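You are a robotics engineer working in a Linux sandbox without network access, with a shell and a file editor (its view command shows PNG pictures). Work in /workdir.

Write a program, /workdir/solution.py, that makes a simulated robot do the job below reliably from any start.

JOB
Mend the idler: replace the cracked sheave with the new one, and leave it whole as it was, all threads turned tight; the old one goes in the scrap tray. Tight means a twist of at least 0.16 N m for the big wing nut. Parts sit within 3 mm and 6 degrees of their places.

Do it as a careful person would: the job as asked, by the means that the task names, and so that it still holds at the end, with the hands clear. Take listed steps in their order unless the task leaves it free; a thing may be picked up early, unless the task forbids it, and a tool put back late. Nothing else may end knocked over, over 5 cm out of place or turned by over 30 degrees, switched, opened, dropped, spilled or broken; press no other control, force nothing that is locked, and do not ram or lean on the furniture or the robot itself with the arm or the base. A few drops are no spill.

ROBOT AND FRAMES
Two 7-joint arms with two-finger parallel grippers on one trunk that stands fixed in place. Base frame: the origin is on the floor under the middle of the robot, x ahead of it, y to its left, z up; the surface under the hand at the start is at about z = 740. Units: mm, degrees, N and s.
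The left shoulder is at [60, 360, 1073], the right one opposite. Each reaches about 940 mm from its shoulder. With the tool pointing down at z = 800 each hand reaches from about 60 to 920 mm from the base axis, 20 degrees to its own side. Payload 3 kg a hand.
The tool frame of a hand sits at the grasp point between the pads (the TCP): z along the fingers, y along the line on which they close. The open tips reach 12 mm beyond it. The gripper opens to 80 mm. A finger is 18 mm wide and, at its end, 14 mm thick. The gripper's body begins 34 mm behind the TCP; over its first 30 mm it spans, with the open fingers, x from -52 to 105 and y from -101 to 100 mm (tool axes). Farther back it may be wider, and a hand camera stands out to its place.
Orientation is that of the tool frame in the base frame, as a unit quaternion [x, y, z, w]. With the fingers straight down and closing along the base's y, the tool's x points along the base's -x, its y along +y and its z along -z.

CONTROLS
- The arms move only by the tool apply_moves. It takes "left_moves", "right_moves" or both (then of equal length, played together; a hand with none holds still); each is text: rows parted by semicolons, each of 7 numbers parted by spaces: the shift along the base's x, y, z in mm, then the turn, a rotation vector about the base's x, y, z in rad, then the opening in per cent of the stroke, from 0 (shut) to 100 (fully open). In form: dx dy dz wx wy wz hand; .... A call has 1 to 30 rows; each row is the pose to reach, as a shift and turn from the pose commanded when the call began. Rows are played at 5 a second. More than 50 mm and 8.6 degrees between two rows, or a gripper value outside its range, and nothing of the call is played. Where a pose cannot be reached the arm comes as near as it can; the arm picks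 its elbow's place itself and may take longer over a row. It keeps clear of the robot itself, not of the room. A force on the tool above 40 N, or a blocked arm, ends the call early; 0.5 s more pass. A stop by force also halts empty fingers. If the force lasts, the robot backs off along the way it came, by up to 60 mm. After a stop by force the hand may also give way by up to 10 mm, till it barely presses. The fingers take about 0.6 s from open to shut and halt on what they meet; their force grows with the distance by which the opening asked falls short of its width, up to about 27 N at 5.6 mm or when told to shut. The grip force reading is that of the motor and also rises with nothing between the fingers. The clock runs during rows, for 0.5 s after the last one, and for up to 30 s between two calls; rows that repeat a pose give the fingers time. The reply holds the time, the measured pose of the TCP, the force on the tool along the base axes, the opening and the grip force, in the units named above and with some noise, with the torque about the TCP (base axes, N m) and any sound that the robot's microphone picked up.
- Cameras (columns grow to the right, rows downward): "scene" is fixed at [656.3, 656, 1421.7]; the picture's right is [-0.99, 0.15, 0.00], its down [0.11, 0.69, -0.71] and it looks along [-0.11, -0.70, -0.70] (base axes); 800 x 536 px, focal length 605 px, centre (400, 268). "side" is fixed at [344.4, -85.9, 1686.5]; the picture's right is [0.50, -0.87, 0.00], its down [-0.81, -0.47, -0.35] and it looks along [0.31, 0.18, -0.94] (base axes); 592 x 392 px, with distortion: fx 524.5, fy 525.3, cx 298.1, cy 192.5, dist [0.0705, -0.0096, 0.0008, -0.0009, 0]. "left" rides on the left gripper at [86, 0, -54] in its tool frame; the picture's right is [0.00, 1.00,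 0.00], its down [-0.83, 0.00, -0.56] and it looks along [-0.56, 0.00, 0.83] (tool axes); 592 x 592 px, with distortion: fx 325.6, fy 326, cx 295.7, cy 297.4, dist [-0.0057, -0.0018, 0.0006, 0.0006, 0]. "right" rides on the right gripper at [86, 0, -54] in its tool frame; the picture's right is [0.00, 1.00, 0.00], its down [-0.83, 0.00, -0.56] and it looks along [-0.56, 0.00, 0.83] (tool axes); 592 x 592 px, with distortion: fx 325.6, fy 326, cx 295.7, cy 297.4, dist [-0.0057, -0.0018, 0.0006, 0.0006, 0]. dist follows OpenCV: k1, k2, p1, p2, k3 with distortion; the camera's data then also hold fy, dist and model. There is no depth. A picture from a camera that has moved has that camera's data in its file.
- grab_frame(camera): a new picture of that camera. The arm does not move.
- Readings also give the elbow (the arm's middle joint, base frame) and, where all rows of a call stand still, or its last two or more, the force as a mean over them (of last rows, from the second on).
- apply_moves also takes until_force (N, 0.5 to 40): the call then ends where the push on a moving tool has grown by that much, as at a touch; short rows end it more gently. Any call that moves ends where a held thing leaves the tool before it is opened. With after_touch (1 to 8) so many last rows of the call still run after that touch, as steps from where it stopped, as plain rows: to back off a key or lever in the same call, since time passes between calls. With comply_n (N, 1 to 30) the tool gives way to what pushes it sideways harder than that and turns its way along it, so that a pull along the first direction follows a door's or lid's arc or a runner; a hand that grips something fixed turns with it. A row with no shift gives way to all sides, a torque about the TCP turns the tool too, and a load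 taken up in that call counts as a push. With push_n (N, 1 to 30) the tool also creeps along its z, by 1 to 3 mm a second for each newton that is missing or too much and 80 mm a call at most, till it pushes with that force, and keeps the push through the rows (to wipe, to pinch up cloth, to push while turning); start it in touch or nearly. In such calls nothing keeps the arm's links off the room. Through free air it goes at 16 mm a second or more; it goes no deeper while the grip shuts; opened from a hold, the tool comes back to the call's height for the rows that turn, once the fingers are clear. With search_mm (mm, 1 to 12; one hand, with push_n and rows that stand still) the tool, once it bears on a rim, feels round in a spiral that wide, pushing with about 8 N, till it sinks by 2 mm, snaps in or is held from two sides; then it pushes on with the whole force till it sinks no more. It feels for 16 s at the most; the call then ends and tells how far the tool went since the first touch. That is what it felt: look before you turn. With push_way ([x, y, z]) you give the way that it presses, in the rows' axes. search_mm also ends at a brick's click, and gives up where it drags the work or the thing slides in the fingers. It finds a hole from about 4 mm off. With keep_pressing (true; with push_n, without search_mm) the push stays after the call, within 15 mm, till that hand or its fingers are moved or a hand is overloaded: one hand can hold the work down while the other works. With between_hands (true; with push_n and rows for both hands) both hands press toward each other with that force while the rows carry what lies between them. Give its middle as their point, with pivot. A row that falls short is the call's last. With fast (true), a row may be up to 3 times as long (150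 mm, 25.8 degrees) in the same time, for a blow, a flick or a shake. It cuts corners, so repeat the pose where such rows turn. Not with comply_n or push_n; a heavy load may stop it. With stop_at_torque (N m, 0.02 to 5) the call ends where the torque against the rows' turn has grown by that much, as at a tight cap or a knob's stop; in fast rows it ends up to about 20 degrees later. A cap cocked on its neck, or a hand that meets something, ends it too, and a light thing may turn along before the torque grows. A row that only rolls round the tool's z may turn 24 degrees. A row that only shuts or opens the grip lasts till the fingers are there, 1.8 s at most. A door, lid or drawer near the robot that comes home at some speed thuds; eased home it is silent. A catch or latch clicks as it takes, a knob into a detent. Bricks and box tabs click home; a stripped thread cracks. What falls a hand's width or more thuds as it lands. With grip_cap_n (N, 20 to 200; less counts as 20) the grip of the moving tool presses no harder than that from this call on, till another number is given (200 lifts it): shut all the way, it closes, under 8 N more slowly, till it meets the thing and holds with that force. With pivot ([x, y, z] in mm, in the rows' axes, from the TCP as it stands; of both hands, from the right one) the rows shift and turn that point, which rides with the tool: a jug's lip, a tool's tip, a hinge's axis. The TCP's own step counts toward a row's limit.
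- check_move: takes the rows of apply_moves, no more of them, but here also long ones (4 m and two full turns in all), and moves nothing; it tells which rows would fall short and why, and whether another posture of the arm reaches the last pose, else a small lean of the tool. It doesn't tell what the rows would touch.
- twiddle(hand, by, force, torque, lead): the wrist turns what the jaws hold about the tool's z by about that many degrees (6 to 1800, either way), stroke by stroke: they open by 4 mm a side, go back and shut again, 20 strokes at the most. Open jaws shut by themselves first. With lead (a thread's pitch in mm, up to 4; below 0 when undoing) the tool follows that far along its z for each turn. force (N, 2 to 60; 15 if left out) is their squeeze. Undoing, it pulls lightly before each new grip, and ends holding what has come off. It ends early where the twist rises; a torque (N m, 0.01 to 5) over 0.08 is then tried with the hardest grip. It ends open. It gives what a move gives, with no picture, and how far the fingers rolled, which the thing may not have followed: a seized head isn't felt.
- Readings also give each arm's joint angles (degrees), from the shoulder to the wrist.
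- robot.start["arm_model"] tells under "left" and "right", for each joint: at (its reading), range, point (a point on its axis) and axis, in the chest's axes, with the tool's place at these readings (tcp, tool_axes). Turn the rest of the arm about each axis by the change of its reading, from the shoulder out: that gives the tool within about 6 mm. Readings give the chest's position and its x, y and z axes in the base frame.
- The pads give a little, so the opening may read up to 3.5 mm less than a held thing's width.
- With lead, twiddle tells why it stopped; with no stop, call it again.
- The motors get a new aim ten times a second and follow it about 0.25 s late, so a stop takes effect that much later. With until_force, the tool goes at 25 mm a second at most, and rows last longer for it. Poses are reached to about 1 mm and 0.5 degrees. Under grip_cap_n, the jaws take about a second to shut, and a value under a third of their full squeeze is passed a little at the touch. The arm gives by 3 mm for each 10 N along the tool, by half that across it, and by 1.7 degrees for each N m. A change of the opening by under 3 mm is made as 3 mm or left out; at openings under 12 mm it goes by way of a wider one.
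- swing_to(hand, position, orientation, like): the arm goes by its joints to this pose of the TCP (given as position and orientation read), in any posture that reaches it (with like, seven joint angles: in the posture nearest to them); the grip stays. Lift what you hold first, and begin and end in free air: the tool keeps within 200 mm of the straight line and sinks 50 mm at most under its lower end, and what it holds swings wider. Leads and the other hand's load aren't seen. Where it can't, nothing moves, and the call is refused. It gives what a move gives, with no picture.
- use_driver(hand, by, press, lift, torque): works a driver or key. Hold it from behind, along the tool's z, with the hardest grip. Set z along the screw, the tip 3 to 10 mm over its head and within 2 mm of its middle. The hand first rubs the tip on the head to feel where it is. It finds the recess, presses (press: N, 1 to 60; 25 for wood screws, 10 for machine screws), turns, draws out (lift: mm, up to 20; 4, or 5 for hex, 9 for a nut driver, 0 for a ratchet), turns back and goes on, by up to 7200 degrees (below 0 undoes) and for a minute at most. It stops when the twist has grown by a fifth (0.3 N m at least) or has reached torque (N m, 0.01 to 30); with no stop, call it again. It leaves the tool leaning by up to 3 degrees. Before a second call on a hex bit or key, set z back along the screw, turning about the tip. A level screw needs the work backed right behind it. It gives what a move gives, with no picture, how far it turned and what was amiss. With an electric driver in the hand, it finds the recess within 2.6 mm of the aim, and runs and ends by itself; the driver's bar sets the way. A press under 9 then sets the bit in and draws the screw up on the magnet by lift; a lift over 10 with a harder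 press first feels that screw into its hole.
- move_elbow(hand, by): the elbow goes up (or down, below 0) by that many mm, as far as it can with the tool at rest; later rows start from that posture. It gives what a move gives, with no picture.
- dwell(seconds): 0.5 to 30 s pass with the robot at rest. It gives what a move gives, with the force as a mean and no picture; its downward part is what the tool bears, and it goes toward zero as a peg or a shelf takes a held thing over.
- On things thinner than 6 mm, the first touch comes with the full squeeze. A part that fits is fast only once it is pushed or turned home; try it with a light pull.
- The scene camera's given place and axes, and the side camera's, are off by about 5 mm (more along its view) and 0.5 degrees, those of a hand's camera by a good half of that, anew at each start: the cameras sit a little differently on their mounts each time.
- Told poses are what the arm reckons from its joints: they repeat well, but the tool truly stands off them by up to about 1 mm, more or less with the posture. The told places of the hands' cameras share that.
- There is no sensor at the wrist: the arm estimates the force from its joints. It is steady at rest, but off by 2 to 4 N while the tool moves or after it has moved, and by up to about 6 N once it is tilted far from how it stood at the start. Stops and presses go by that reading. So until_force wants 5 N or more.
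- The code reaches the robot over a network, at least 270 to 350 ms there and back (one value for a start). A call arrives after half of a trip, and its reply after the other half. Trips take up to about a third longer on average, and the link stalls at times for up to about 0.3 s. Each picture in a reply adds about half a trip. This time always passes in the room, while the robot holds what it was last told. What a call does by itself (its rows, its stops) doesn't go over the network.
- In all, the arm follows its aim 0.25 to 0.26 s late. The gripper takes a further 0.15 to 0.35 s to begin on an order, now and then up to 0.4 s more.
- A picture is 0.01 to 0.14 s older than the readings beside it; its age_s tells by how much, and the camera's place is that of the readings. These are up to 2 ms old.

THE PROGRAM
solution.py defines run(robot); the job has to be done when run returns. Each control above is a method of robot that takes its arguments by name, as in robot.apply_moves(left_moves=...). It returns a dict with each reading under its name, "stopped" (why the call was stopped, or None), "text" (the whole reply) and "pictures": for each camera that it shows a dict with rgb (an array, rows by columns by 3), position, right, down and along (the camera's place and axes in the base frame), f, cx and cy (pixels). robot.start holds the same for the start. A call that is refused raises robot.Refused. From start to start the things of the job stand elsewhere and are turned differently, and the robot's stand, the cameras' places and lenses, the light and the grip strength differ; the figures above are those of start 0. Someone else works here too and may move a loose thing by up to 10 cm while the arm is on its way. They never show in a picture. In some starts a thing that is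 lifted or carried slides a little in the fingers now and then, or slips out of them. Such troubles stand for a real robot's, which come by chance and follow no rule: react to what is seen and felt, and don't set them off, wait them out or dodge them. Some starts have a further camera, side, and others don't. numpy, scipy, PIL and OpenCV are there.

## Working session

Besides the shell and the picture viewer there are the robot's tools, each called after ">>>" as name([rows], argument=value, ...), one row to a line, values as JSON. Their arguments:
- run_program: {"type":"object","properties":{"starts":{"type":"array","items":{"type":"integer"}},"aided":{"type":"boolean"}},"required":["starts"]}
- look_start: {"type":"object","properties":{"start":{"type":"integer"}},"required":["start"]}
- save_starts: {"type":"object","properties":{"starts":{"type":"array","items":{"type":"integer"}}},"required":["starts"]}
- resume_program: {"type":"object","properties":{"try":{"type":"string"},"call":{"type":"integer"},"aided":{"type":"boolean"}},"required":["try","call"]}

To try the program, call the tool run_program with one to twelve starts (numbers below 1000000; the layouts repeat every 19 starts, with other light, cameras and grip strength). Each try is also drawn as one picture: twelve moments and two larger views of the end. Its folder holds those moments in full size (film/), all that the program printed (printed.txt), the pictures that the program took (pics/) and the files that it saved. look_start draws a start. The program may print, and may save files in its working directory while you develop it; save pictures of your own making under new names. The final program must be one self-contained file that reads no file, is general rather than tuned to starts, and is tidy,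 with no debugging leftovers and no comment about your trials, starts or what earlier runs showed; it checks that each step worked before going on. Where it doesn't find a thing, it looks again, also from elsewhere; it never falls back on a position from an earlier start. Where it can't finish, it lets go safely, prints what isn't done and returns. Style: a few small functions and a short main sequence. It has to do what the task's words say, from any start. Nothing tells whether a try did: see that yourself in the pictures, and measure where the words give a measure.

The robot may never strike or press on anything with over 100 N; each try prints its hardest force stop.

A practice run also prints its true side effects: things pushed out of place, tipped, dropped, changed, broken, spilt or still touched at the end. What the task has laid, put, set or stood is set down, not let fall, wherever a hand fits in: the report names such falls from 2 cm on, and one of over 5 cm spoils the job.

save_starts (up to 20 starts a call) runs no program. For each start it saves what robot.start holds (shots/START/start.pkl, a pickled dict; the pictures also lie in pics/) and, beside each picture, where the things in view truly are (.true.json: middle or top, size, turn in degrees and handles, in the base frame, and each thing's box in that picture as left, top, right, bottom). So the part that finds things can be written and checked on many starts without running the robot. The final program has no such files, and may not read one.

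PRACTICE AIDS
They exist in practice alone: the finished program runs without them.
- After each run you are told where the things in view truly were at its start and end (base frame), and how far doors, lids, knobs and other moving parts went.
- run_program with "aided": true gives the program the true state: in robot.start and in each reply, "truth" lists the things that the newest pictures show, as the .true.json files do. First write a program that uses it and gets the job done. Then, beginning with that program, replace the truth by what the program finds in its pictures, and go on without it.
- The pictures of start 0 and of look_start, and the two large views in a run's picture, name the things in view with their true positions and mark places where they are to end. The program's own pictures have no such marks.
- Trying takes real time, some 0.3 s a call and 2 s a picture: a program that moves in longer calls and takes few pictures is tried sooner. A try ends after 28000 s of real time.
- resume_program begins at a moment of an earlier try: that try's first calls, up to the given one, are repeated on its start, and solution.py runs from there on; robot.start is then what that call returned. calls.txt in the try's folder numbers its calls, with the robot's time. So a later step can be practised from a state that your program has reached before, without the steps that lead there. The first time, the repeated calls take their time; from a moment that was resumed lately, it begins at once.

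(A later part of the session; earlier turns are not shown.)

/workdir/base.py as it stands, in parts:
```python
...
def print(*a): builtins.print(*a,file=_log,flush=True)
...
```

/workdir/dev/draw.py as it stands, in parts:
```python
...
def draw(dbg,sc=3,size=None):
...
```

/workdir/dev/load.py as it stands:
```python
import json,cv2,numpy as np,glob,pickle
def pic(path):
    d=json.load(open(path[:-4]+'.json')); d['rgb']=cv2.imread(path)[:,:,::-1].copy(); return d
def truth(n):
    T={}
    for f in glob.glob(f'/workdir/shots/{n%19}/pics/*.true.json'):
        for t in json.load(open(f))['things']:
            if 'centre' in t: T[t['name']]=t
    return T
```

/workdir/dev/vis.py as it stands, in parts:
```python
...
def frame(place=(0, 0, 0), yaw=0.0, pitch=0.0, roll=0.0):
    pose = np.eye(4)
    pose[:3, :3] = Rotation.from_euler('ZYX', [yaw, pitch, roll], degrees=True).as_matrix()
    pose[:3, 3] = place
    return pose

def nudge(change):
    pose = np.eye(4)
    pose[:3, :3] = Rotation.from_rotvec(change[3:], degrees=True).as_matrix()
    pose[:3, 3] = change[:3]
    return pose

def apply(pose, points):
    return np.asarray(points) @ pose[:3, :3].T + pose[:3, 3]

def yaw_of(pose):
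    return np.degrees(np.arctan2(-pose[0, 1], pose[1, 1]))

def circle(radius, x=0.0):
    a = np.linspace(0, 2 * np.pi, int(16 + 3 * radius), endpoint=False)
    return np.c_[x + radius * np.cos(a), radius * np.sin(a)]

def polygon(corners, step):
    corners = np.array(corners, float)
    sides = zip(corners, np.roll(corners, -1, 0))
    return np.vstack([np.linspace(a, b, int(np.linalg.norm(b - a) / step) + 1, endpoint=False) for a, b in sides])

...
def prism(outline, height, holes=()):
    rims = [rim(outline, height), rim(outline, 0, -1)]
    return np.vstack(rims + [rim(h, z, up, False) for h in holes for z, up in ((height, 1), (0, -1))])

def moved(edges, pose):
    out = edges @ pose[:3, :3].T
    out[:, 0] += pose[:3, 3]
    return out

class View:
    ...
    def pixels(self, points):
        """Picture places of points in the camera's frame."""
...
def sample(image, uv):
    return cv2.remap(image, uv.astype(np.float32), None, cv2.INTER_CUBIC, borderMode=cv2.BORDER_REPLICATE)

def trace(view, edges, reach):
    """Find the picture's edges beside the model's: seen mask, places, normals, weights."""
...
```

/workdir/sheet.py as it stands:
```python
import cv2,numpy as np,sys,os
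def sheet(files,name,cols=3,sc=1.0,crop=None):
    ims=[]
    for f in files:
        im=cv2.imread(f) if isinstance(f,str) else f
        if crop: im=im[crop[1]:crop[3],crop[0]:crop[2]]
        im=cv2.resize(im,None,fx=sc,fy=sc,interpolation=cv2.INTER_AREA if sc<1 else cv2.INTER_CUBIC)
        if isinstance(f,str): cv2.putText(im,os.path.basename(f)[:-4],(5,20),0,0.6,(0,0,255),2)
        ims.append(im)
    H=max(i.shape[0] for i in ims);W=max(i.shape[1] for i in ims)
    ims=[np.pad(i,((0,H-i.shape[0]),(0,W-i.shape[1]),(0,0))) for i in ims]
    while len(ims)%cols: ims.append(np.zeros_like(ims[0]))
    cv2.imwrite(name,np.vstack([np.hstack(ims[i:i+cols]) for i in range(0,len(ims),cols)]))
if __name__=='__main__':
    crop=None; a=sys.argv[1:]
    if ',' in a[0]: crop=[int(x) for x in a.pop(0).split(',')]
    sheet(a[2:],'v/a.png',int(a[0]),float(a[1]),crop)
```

View /workdir/v/a.png

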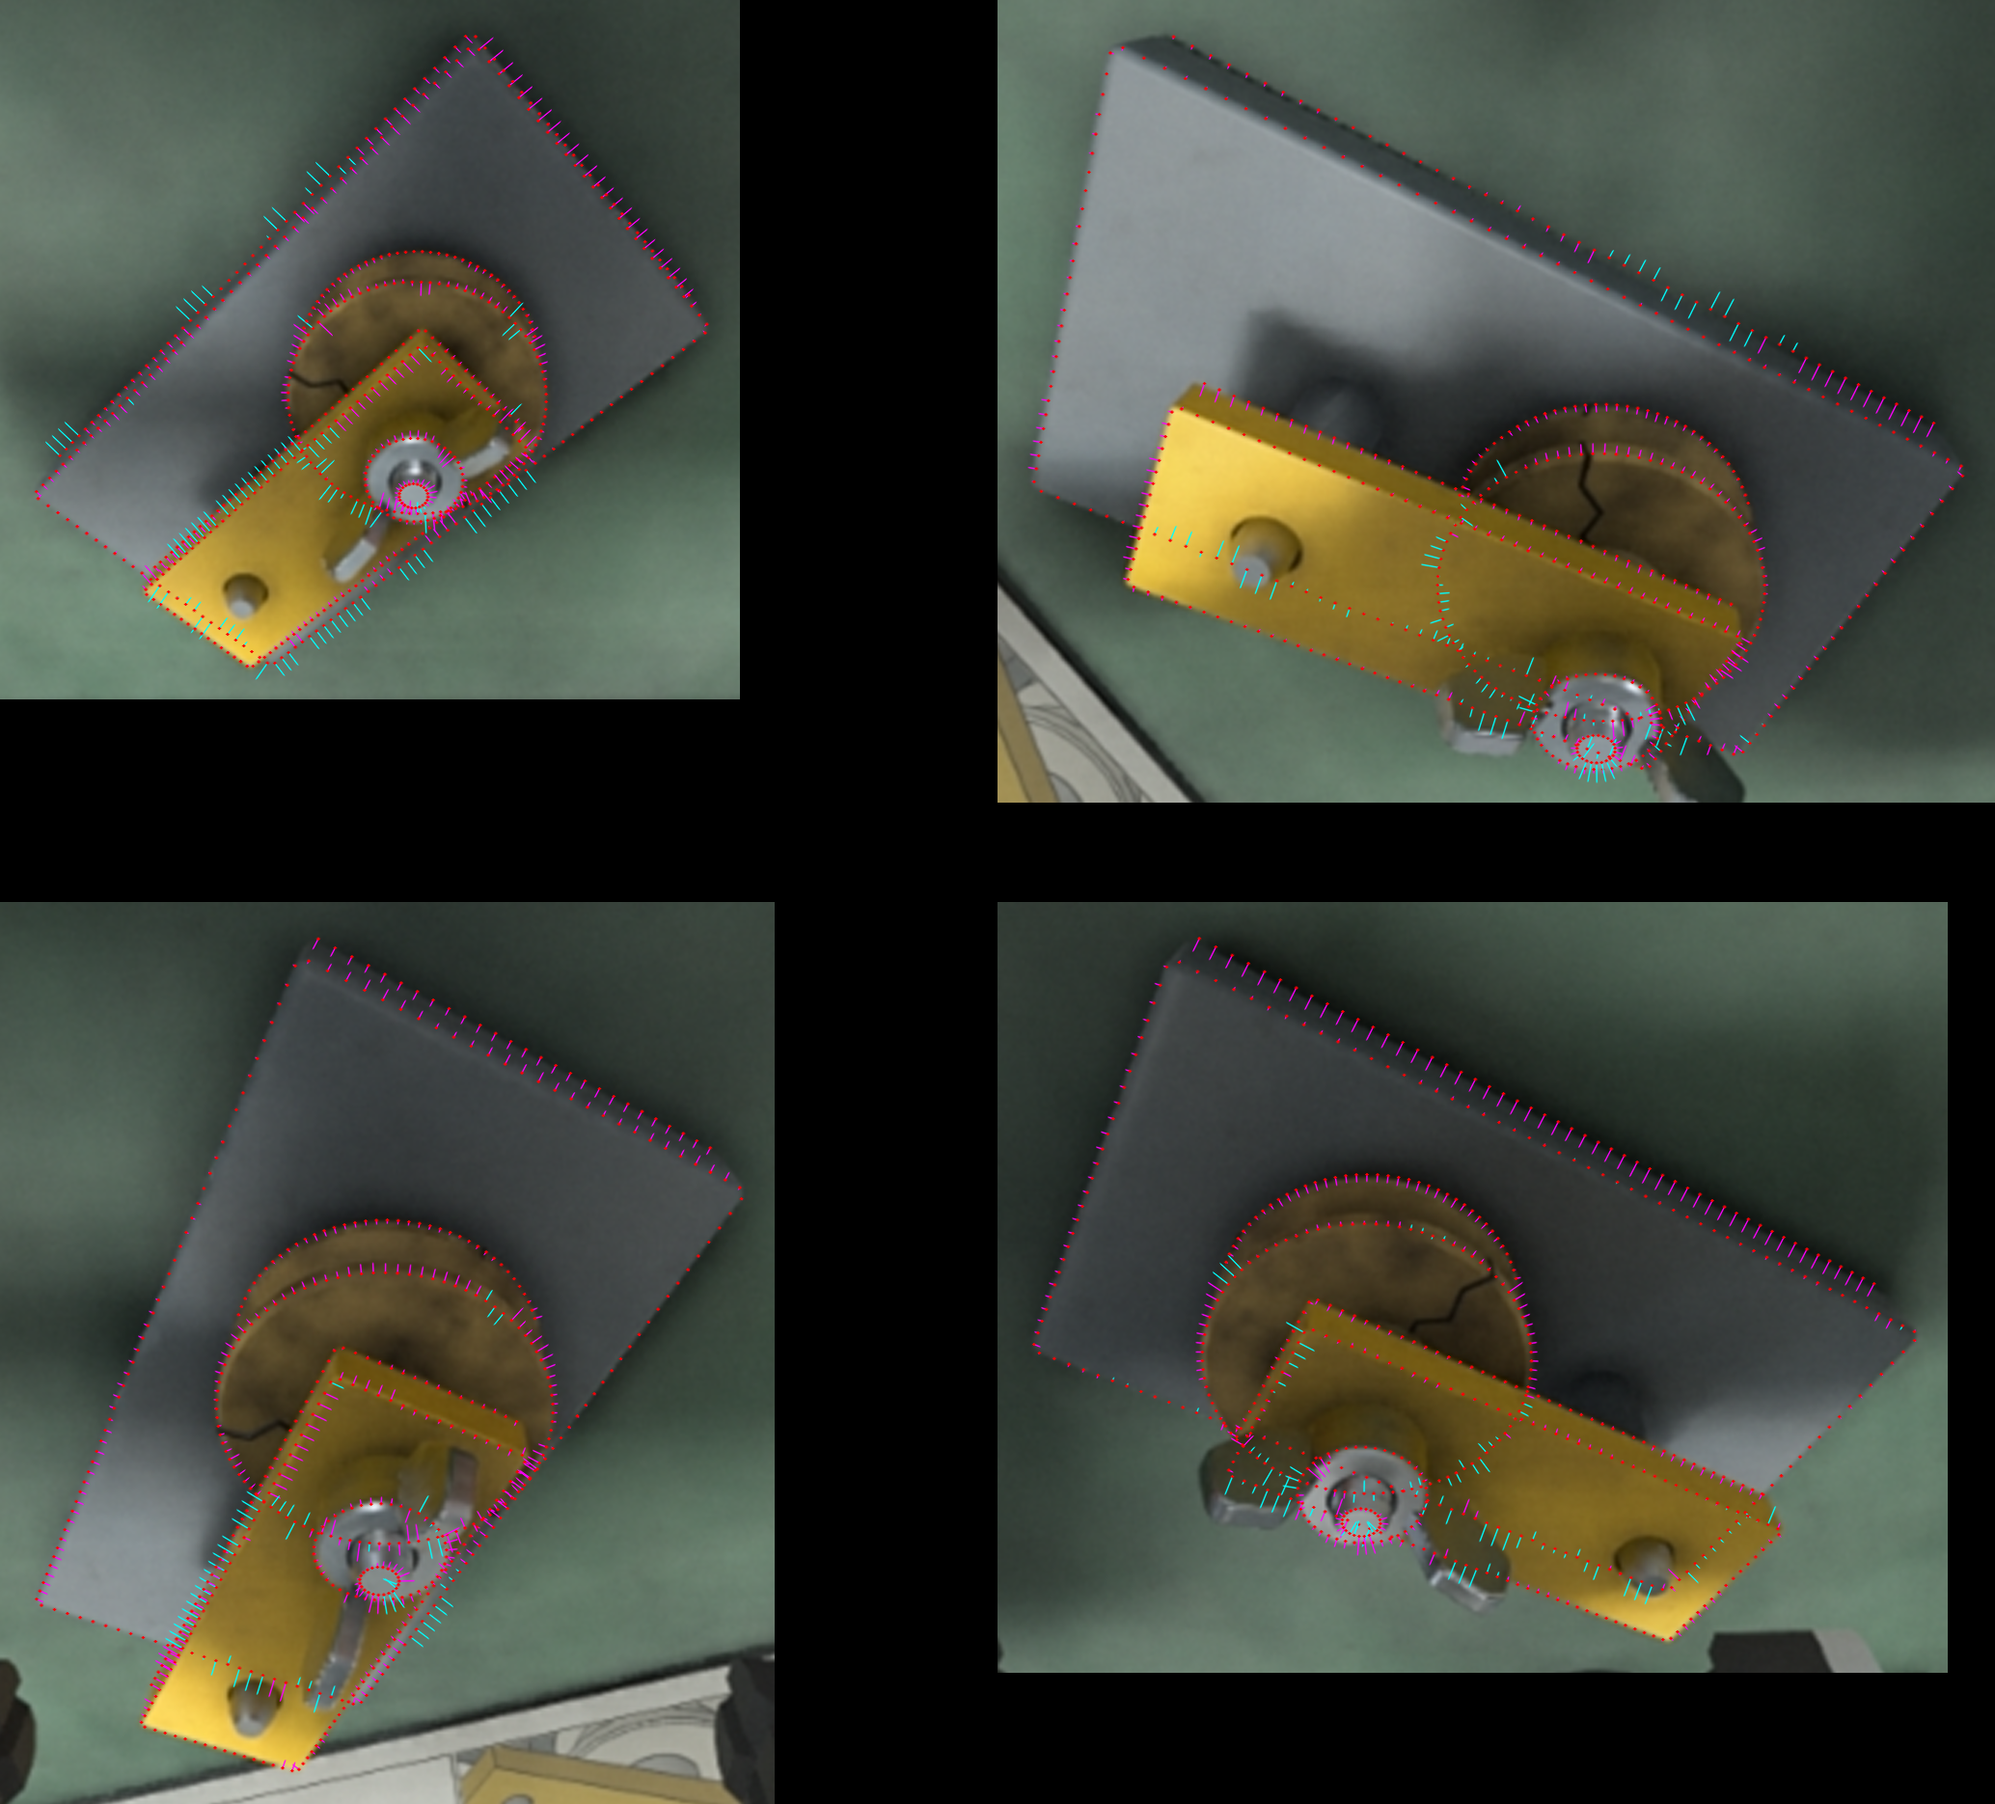

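```bash
cd /workdir; cat > dev/t2.py <<'E'
import sys; sys.path[:0]=['/workdir/dev','/workdir']
from load import *; from vis import *; from draw import draw; from sheet import sheet
from scipy.optimize import least_squares
np.set_printoptions(precision=2,suppress=True,linewidth=200)
def poly(c,ns): 
    c=np.array(c,float); return np.vstack([np.linspace(a,b,n,endpoint=False) for a,b,n in zip(c,np.roll(c,-1,0),ns)])
def bx(x0,x1,h,ns): return poly([(x0,-h),(x1,-h),(x1,h),(x0,h)],ns)
def cir(r,n,x=0): a=np.linspace(0,2*np.pi,n,endpoint=False); return np.c_[x+r*np.cos(a),r*np.sin(a)]
D0=dict(fx0=-53,fx1=97,fh=40,gx0=-16,gx1=66,gh=15,gz=52,gt=8,gp=0.6,sr=26.8,sz=24,st=18,hr=9,hz=71,tr=2.6,tz=76,px=50,pr=2.4,pz=66,ghr=4.6)
def model(d):
    G=np.vstack([prism(bx(d['gx0'],d['gx1'],d['gh'],[30,12,30,12]),d['gt']),rim(cir(d['ghr'],20,d['px']),d['gt'],1,False)])
    return np.vstack([rim(bx(d['fx0'],d['fx1'],d['fh'],[40,22,40,22]),18),moved(G,frame([0,0,d['gz']],0,d['gp'])),moved(prism(cir(d['sr'],50),d['st']),frame([0,0,d['sz']])),
      rim(cir(d['hr'],30),d['hz']),rim(cir(d['tr'],12),d['tz'],1,False),rim(cir(d['pr'],12,d['px']),d['pz'],1,False)])
runs=[]
for run in ['010_start2','010_start7','010_start12','010_start16','009_start4','009_start10','009_start14']:
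    n=int(run.split('start')[1]); T=truth(n)
    fs=sorted(f for f in glob.glob(f'runs/{run}/pics/*.png') if '000' not in f)
    side=fs[2].split('_')[-1]; fs=[f for f in fs[:6] if f.endswith(side)]
    V=[View(pic(f)) for f in fs]
    P=frame([*T['big wing nut']['centre'][:2],740],T['idler foot']['yaw'])
    (F,),fix,q=fit(V[1:],[(model(D0),P,np.array([5,5,0,0,0,3.]))],np.array([3,3,5,.4,.4,.4]),reaches=(10,7,4,3,2))
    runs.append([run,V,F,fix,P])
keys=list(D0); nd=len(keys); per=6+3+3+15
x=np.r_[[D0[k] for k in keys],np.concatenate([np.r_[r[3],np.zeros(per-6)] for r in runs])]
def placed(x):
    M=model(dict(zip(keys,x[:nd]))); out=[]
    for i,(run,V,F,_,_) in enumerate(runs):
        y=x[nd+i*per:nd+(i+1)*per]
        for j,v in enumerate(V):
            E=moved(M,inv(frame(y[12+3*j:15+3*j])@v.told@nudge(y[:6]))@F@frame([y[6],y[7],0],y[8]))
            E[:,0,:2]*=1+y[9]/100
            out.append((v,E))
    return out
def res(x):
    r=[((v.pixels(E[s,0])-uv)*n).sum(1)*np.sqrt(w) for (v,E),(s,uv,n,w) in zip(placed(x),found)]
    r=np.concatenate(r); r=np.sign(r)*np.sqrt(np.log1p((r/0.5)**2))
    pr=[x[nd+i*per:nd+(i+1)*per]/np.r_[3,3,5,.4,.4,.4,9,9,9,FS,1,1,[0.3]*15] for i in range(len(runs))]
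    return np.r_[r/2,np.concatenate(pr),(x[:nd]-[D0[k] for k in keys])/2]
for FS in (0.01,1.0):
  for it in range(2):
    found=[trace(v,E,2) for v,E in placed(x)]
    o=least_squares(res,x,max_nfev=4); x=o.x
  print(FS,o.cost,{k:round(v,2) for k,v in zip(keys,x)})
  for i,r in enumerate(runs):
    y=x[nd+i*per:nd+(i+1)*per]; print(r[0],y[:6],'f%%%.2f'%y[9],'dev',(r[2]@frame([y[6],y[7],0])-r[4])[:2,3],'views',y[12:])
E
time python3 dev/t2.py
```

```text
0.01 903.7869370274838 {'fx0': np.float64(-52.64), 'fx1': np.float64(96.37), 'fh': np.float64(39.71), 'gx0': np.float64(-16.0), 'gx1': np.float64(65.83), 'gh': np.float64(15.02), 'gz': np.float64(52.82), 'gt': np.float64(7.21), 'gp': np.float64(-0.74), 'sr': np.float64(27.04), 'sz': np.float64(25.57), 'st': np.float64(15.9), 'hr': np.float64(9.08), 'hz': np.float64(71.29), 'tr': np.float64(3.1), 'tz': np.float64(76.72), 'px': np.float64(49.87), 'pr': np.float64(2.57), 'pz': np.float64(66.75), 'ghr': np.float64(4.76)}
010_start2 [ 3.63 -1.04 -5.32  0.11 -0.18  0.11] f%-0.00 dev [ 0.69 -0.07] views [ 0.03 -0.07 -0.02 -0.16  0.02  0.04 -0.09  0.08  0.13  0.15 -0.1   0.06  0.07  0.09 -0.2 ]
010_start7 [-0.03  2.2  -3.34 -0.1   0.3  -0.03] f%0.00 dev [-0.06 -1.33] views [-0.06 -0.27 -0.05  0.02  0.09  0.08  0.15  0.13 -0.01 -0.01 -0.06  0.17 -0.1   0.12 -0.18]
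010_start12 [ 2.38  0.59 -7.26 -0.06 -0.16 -0.07] f%-0.00 dev [-0.29 -0.26] views [-0.07  0.03 -0.02 -0.25 -0.08 -0.22  0.13  0.16 -0.07  0.07 -0.02  0.13  0.12 -0.09  0.21]
010_start16 [ 0.76 -1.02  0.02  0.38 -0.01 -0.12] f%-0.00 dev [-0.36 -0.49] views [ 0.03 -0.13  0.11  0.01  0.13 -0.2  -0.13 -0.01  0.15  0.09 -0.11 -0.18  0.    0.12  0.12]
009_start4 [ 2.32 -1.19  4.69  0.06  0.13 -0.03] f%-0.00 dev [0.67 1.07] views [-0.03 -0.03 -0.11 -0.14 -0.13  0.08  0.15  0.09  0.23  0.11 -0.01  0.05 -0.09  0.08 -0.26]
009_start10 [ 1.13 -2.65 -4.12 -0.03 -0.11 -0.  ] f%0.00 dev [ 0.03 -0.9 ] views [-0.01 -0.01 -0.04 -0.25 -0.01  0.    0.01  0.14  0.06  0.14 -0.16  0.09  0.12  0.04 -0.12]
009_start14 [-0.16  1.26 -1.7  -0.26 -0.04  0.14] f%0.00 dev [ 0.86 -0.87] views [ 0.01 -0.03 -0.06  0.03  0.23  0.02  0.02 -0.09 -0.11 -0.01 -0.12  0.08 -0.05  0.    0.08]
1.0 898.0944798302294 {'fx0': np.float64(-52.62), 'fx1': np.float64(96.37), 'fh': np.float64(39.7), 'gx0': np.float64(-16.01), 'gx1': np.float64(65.84), 'gh': np.float64(15.03), 'gz': np.float64(52.82), 'gt': np.float64(7.2), 'gp': np.float64(-0.77), 'sr': np.float64(27.03), 'sz': np.float64(25.58), 'st': np.float64(15.81), 'hr': np.float64(9.08), 'hz': np.float64(71.29), 'tr': np.float64(3.12), 'tz': np.float64(76.76), 'px': np.float64(49.89), 'pr': np.float64(2.57), 'pz': np.float64(66.75), 'ghr': np.float64(4.78)}
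010_start2 [ 3.62 -1.09 -5.25  0.09 -0.17  0.11] f%-0.05 dev [ 0.7  -0.06] views [-0.01 -0.05 -0.06 -0.15  0.    0.04 -0.07  0.08  0.15  0.17 -0.11  0.08  0.07  0.08 -0.19]
010_start7 [-0.02  2.18 -3.72 -0.1   0.29 -0.06] f%0.26 dev [-0.05 -1.36] views [-0.06 -0.22 -0.12 -0.    0.08  0.13  0.14  0.11  0.03  0.01 -0.07  0.17 -0.09  0.11 -0.19]
010_start12 [ 2.36  0.59 -7.18 -0.06 -0.15 -0.06] f%-0.05 dev [-0.28 -0.25] views [-0.08  0.03 -0.03 -0.24 -0.08 -0.21  0.14  0.16 -0.07  0.07 -0.02  0.13  0.12 -0.09  0.2 ]
010_start16 [ 0.72 -1.09  0.22  0.36  0.01 -0.12] f%-0.14 dev [-0.35 -0.48] views [ 0.03 -0.1   0.08  0.02  0.12 -0.22 -0.14 -0.03  0.2   0.09 -0.11 -0.17 -0.01  0.13  0.11]
009_start4 [ 2.29 -1.28  4.68  0.03  0.14 -0.06] f%-0.00 dev [0.67 1.09] views [-0.07 -0.05 -0.14 -0.15 -0.11  0.07  0.16  0.09  0.24  0.14 -0.    0.03 -0.09  0.08 -0.23]
009_start10 [ 1.16 -2.68 -4.23 -0.04 -0.12  0.01] f%0.06 dev [ 0.04 -0.9 ] views [-0.03  0.   -0.04 -0.27 -0.01  0.02  0.02  0.15  0.05  0.14 -0.18  0.1   0.13  0.04 -0.14]
009_start14 [-0.03  1.22 -2.18 -0.28 -0.09  0.17] f%0.28 dev [ 0.87 -0.86] views [ 0.01 -0.05  0.01 -0.    0.25  0.03  0.03 -0.08 -0.12  0.01 -0.11  0.05 -0.04 -0.01  0.04]
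real	0m27.221s
user	0m30.739s
sys	0m0.619s
```

```bash
cd /workdir; ls runs/002_start0/pics/*.png | xargs -n1 basename | tr '\n' ' '; python3 sheet.py 4 0.75 $(ls runs/002_start0/pics/*.png | grep -v 000_)
```

```text
000_left.png 000_right.png 000_scene.png 000_side.png 002_right.png 006_right.png 009_right.png 013_right.png 017_right.png 020_right.png 024_right.png 
```

View /workdir/v/a.png

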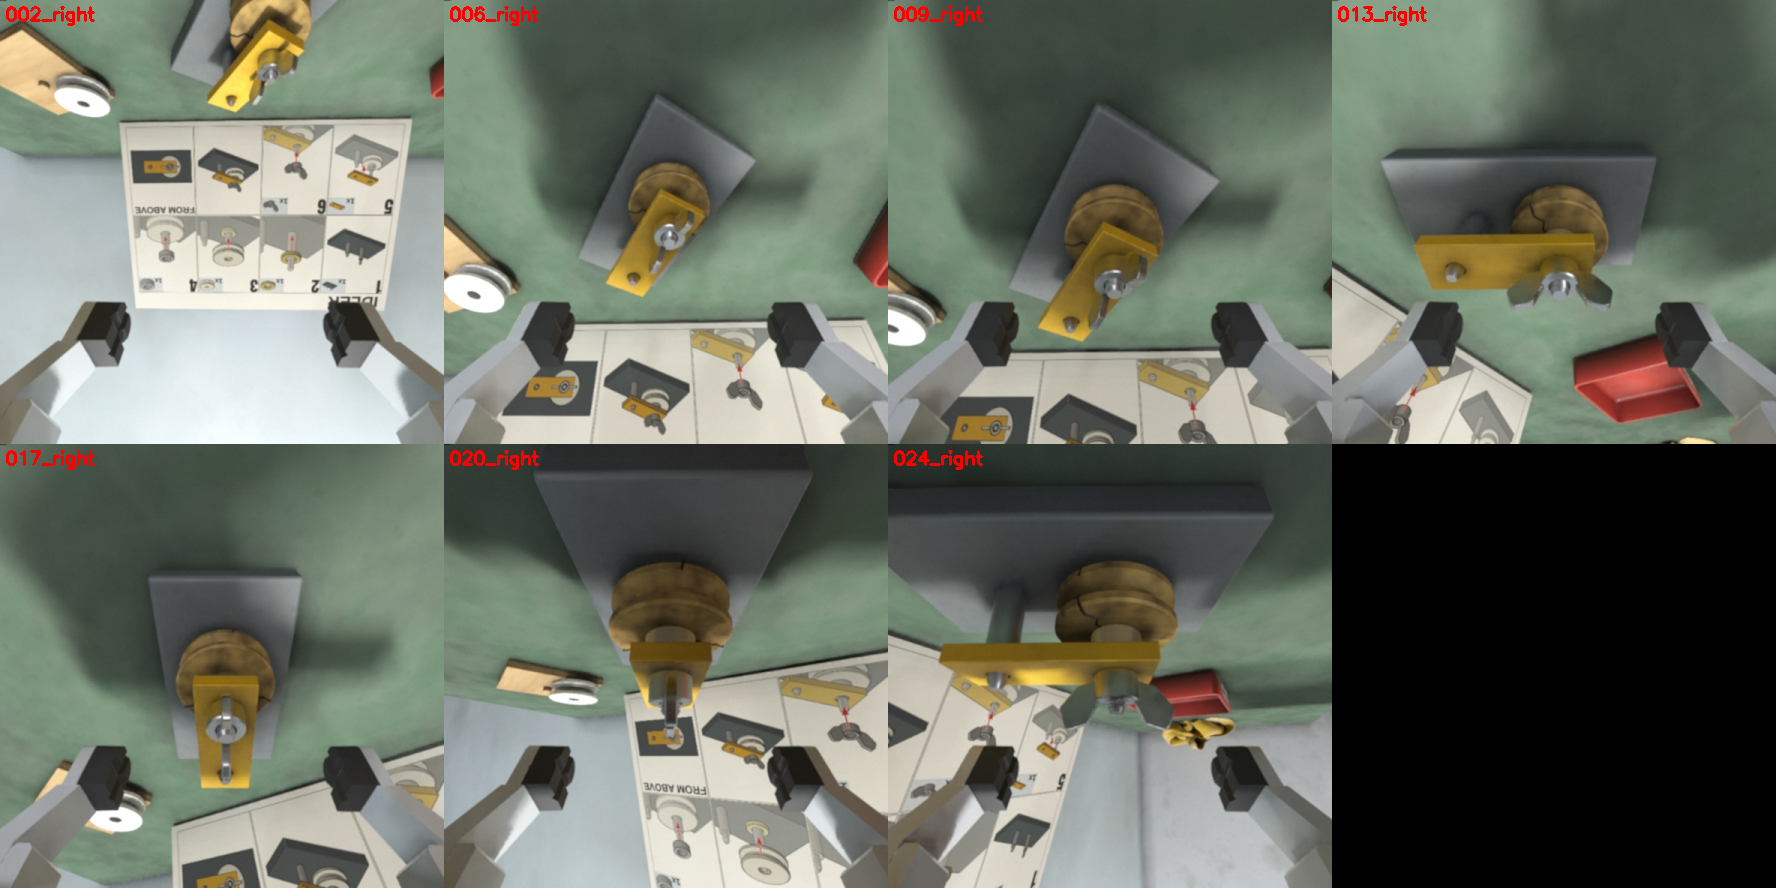

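```bash
cd /workdir; cat > dev/t3.py <<'E'
import sys; sys.path[:0]=['/workdir/dev','/workdir']
from load import *; from vis import *; from draw import draw; from sheet import sheet
np.set_printoptions(precision=2,suppress=True,linewidth=200)
FOOT=np.vstack([rim(box(-52.6,96.5,39.7,3),17.6),rim(circle(3.1),76.2,1,False),rim(circle(2.6,50),66.2,1,False)])
GUARD=moved(prism(box(-16,66,15,2),7.3),frame([0,0,.35])); SHEAVE=moved(prism(circle(27),16),frame([0,0,1]))
M=np.vstack([FOOT,moved(GUARD,frame([0,0,52],0,-.75)),moved(SHEAVE,frame([0,0,24])),rim(circle(9),70.9)])
V=[View(pic(f'runs/002_start0/pics/{k:03d}_right.png')) for k in (6,9,13,17,2,20,24)]
dbg={}
(F,),fix,q=fit(V,[(M,frame([616,8,740],-30),np.array([5,5,0,0,0,3.]))],np.array([3,3,5,.3,.3,.3]),reaches=(12,8,5,3,2,1.5,1.5),debug=dbg)
print(fix,q,F[:3,3],yaw_of(F)); np.save('dev/fix0.npy',fix); np.save('dev/F0.npy',F)
out=[]
for v,y in ((V[6],-2),(V[2],-2)):
    v.pose=v.told@nudge(fix)
    s=14; X,Z=np.meshgrid(np.arange(-28,28,1/s),np.arange(26,-4,-1/s))
    side=np.sign(apply(inv(F),v.pose[:3,3])[1])
    P=np.dstack([X,0*X+2*side,Z+60]); im=sample(v.rgb[:,:,::-1],v.pixels(apply(inv(v.pose)@F,P)))
    for x in range(-25,26,5): cv2.line(im,((x+28)*s,0),((x+28)*s,999),(0,0,255),1); cv2.putText(im,str(x),((x+28)*s,12),0,.4,(255,255,255))
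    for z in range(0,26,5): cv2.line(im,(0,(26-z)*s),(999,(26-z)*s),(0,0,255),1); cv2.putText(im,str(z),(0,(26-z)*s),0,.4,(255,255,255))
    out.append(im)
sheet(out+draw(dbg,2)[5:],'v/a.png',2)
E
python3 dev/t3.py
```

```text
[-1.78 -1.85  4.82 -0.36 -0.23  0.08] 0.5126061096555186 [615.31   7.63 740.  ] -29.912207837280654
```

View /workdir/v/a.png

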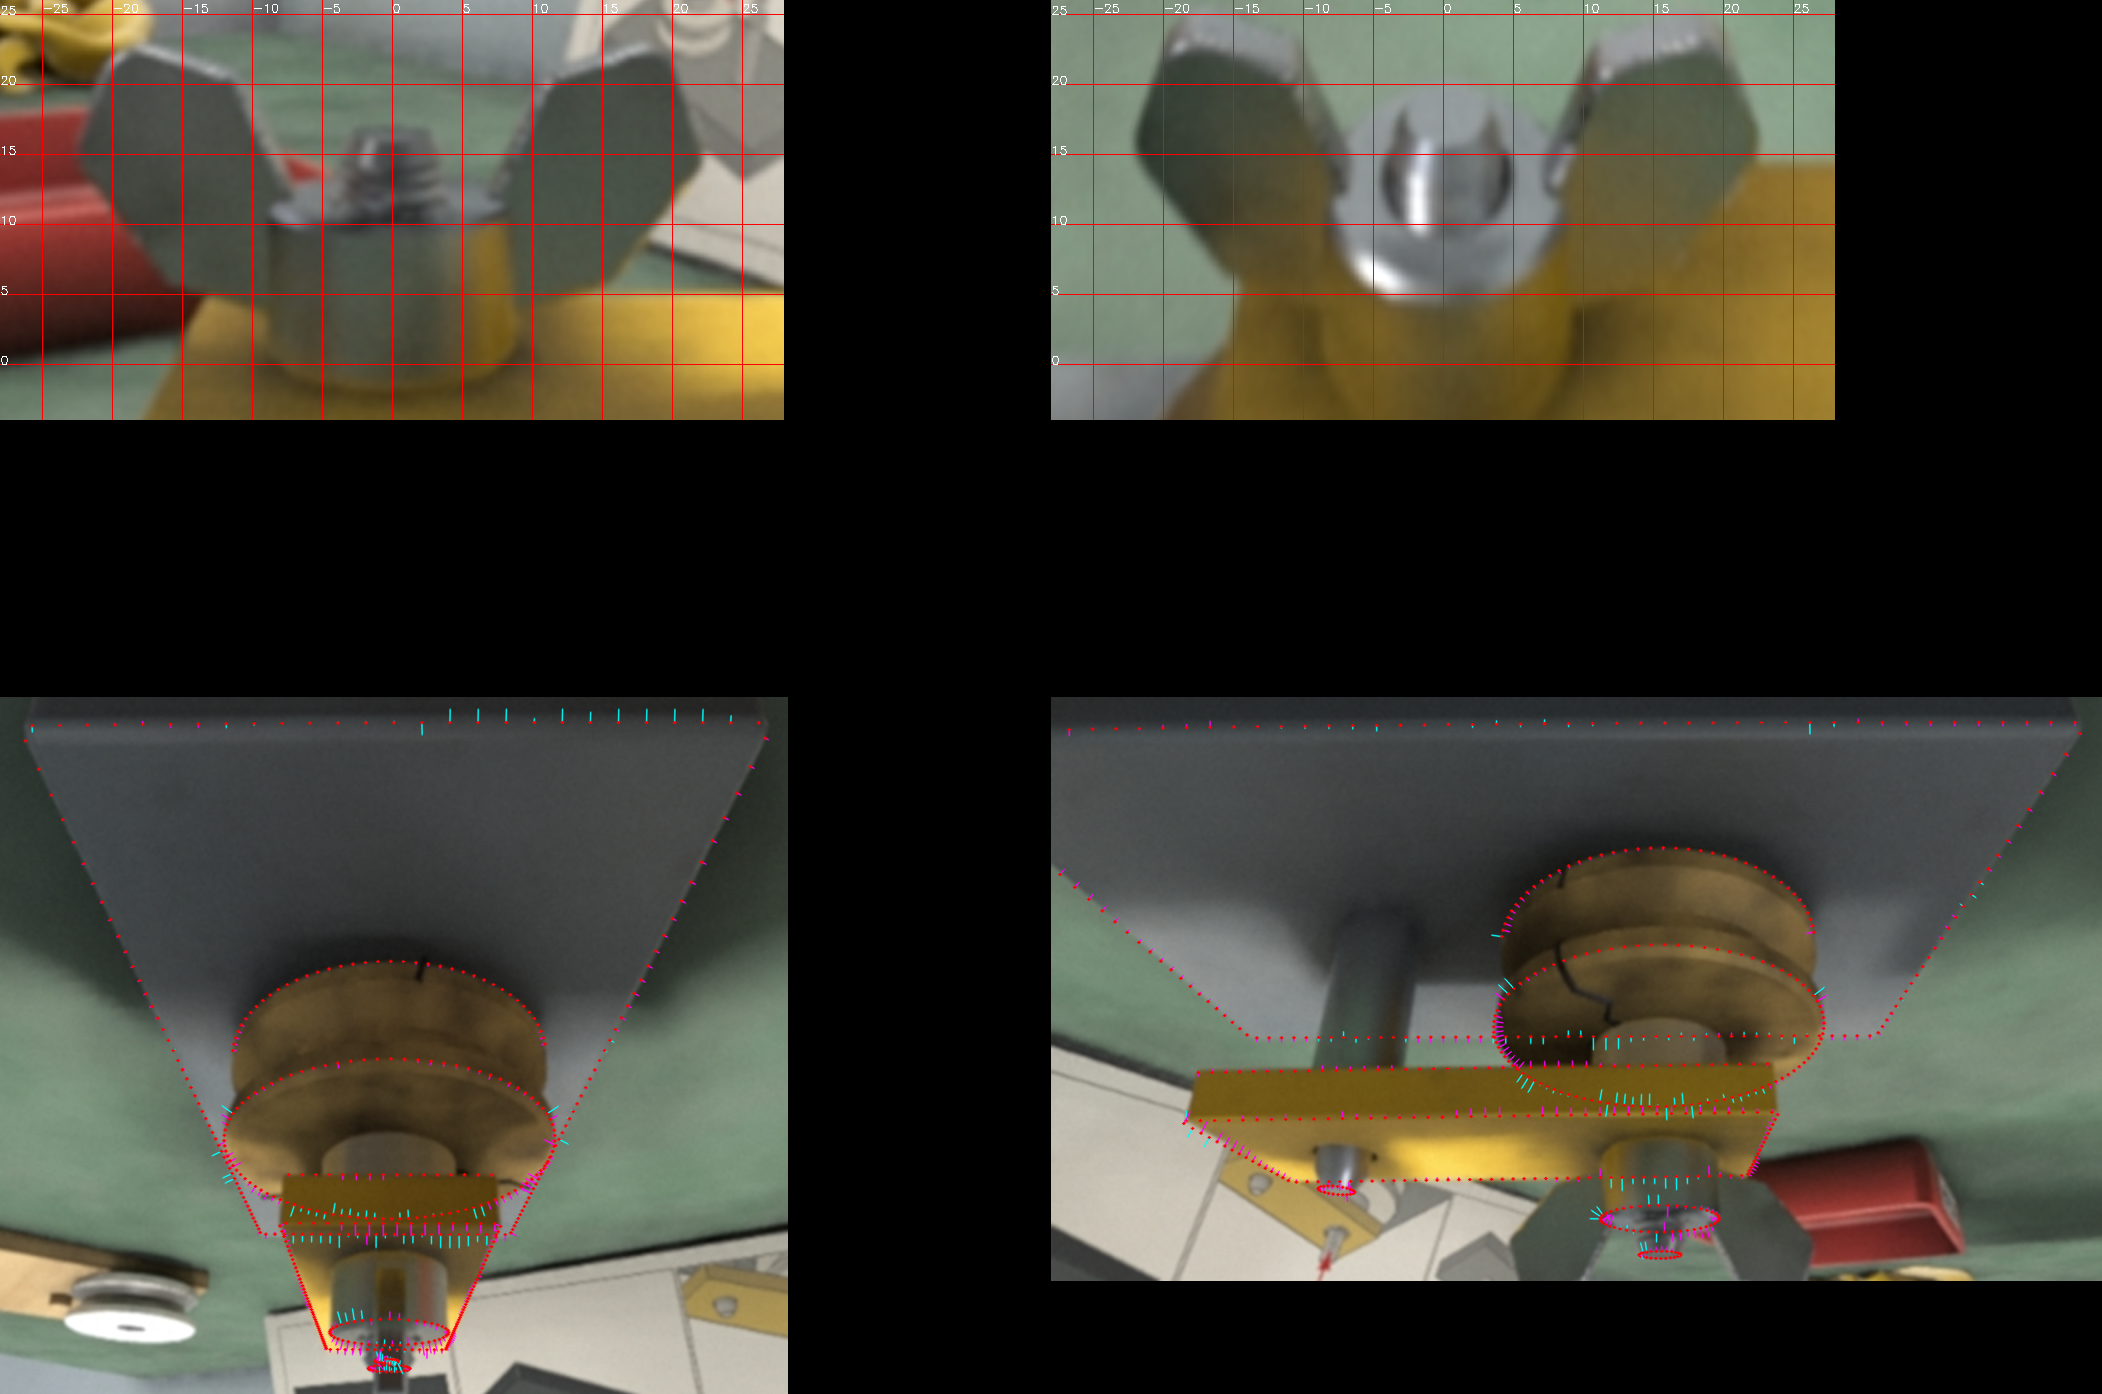

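```bash
cd /workdir; cat > dev/t4.py <<'E'
import sys; sys.path[:0]=['/workdir/dev','/workdir']
from load import *; from vis import *; from draw import draw; from sheet import sheet
np.set_printoptions(precision=2,suppress=True,linewidth=200)
fix=nudge(np.load('dev/fix0.npy')); F=np.load('dev/F0.npy')
a_=np.radians(34.2); MOUNT=np.eye(4); MOUNT[:3,:3]=np.array([[0,1,0],[-np.cos(a_),0,-np.sin(a_)],[-np.sin(a_),0,np.cos(a_)]]).T; MOUNT[:3,3]=[86,0,-54]
FLIP=frame(pitch=180)
def prism2(outline,height,bevel,holes=()):
    return np.vstack([rim(outline,height-bevel),rim(outline,bevel,-1)]+[rim(h,z,up,False) for h in holes for z,up in((height,1),(0,-1))])
WING=moved(prism(polygon([(9,4),(16,6),(22.3,15.3),(19,22),(11.3,20),(7.5,11)],1.5),4),frame((0,2,0),roll=90))
M=dict(nut=np.vstack([prism2(circle(9),11,.2,[circle(4.3)]),WING,moved(WING,frame(yaw=180))]),spacer=prism2(circle(11),10,.2,[circle(6.5)]),
 sheave=prism2(circle(27),18,1,[circle(6.3)]),guard=prism2(box(-16,66,15,2),8,.35,[circle(6.5),circle(4.75,50)]))
def V(r,k,op=80): return View(pic(f'runs/{r}_start0/pics/{k:03d}_right.png'),fix,op)
out=[]
for r,k,name,off,yaw,op in [('005',77,'nut',(0,0,-14.5),-35,17),('005',82,'nut',(0,0,-14.5),-35,17),('005',97,'guard',(-25,0,-12),0,29),('005',101,'guard',(-25,0,-12),0,29),('006',194,'guard',(-25,0,-12),0,29),('005',116,'spacer',(0,0,-14),0,21),('005',120,'spacer',(0,0,-14),0,21),('006',176,'spacer',(0,0,-14),0,21),('006',178,'spacer',(0,0,-14),0,21),('005',138,'sheave',(0,0,-21),0,53),('006',154,'sheave',(0,0,-21),0,53),('006',156,'sheave',(0,0,-21),0,53)]:
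    v=V(r,k,op); H=v.told@inv(MOUNT)@FLIP; dbg={}
    (P,),_,q=fit([v],[(M[name],H@frame(off,yaw),np.array([3,1,3,3,8,10 if name in('nut','guard') else 0.]))],reaches=(8,6,4,2.5,1.5,1.5),debug=dbg)
    G=inv(H)@P; print(k,name,'q%.2f'%q,G[:3,3],'tilt',np.degrees(G[:2,2]),'yaw%.1f'%yaw_of(G)); out+=draw(dbg,4 if name in('nut','spacer') else 2)
sheet(out,'v/a.png',4)
E
python3 dev/t4.py
```

```text
77 nut q0.44 [  1.84  -0.46 -14.78] tilt [-2.9  -0.04] yaw-35.0
82 nut q0.44 [  0.67  -0.   -14.17] tilt [-1.3  -0.87] yaw-34.1
97 guard q0.73 [-23.82  -0.29 -12.79] tilt [-0.73 -0.15] yaw-0.1
101 guard q0.72 [-24.71  -0.28 -11.84] tilt [-0.27 -0.35] yaw-0.2
194 guard q0.73 [-24.23  -0.28 -14.43] tilt [-0.69 -0.57] yaw0.0
116 spacer q0.61 [  2.51  -0.29 -16.55] tilt [-2.02 -0.09] yaw0.0
120 spacer q0.63 [  1.96  -0.3  -15.64] tilt [-2.37 -0.  ] yaw0.0
176 spacer q0.64 [  2.47  -0.34 -16.22] tilt [-1.92  0.33] yaw-0.0
178 spacer q0.61 [  2.5   -0.29 -16.1 ] tilt [-2.19  0.04] yaw-0.0
138 sheave q0.58 [  0.74  -0.34 -21.98] tilt [-1.53 -0.11] yaw0.0
154 sheave q0.53 [  0.67  -0.31 -21.18] tilt [-1.82 -0.69] yaw0.0
156 sheave q0.51 [  0.84  -0.41 -21.37] tilt [-1.88 -0.27] yaw0.0
```

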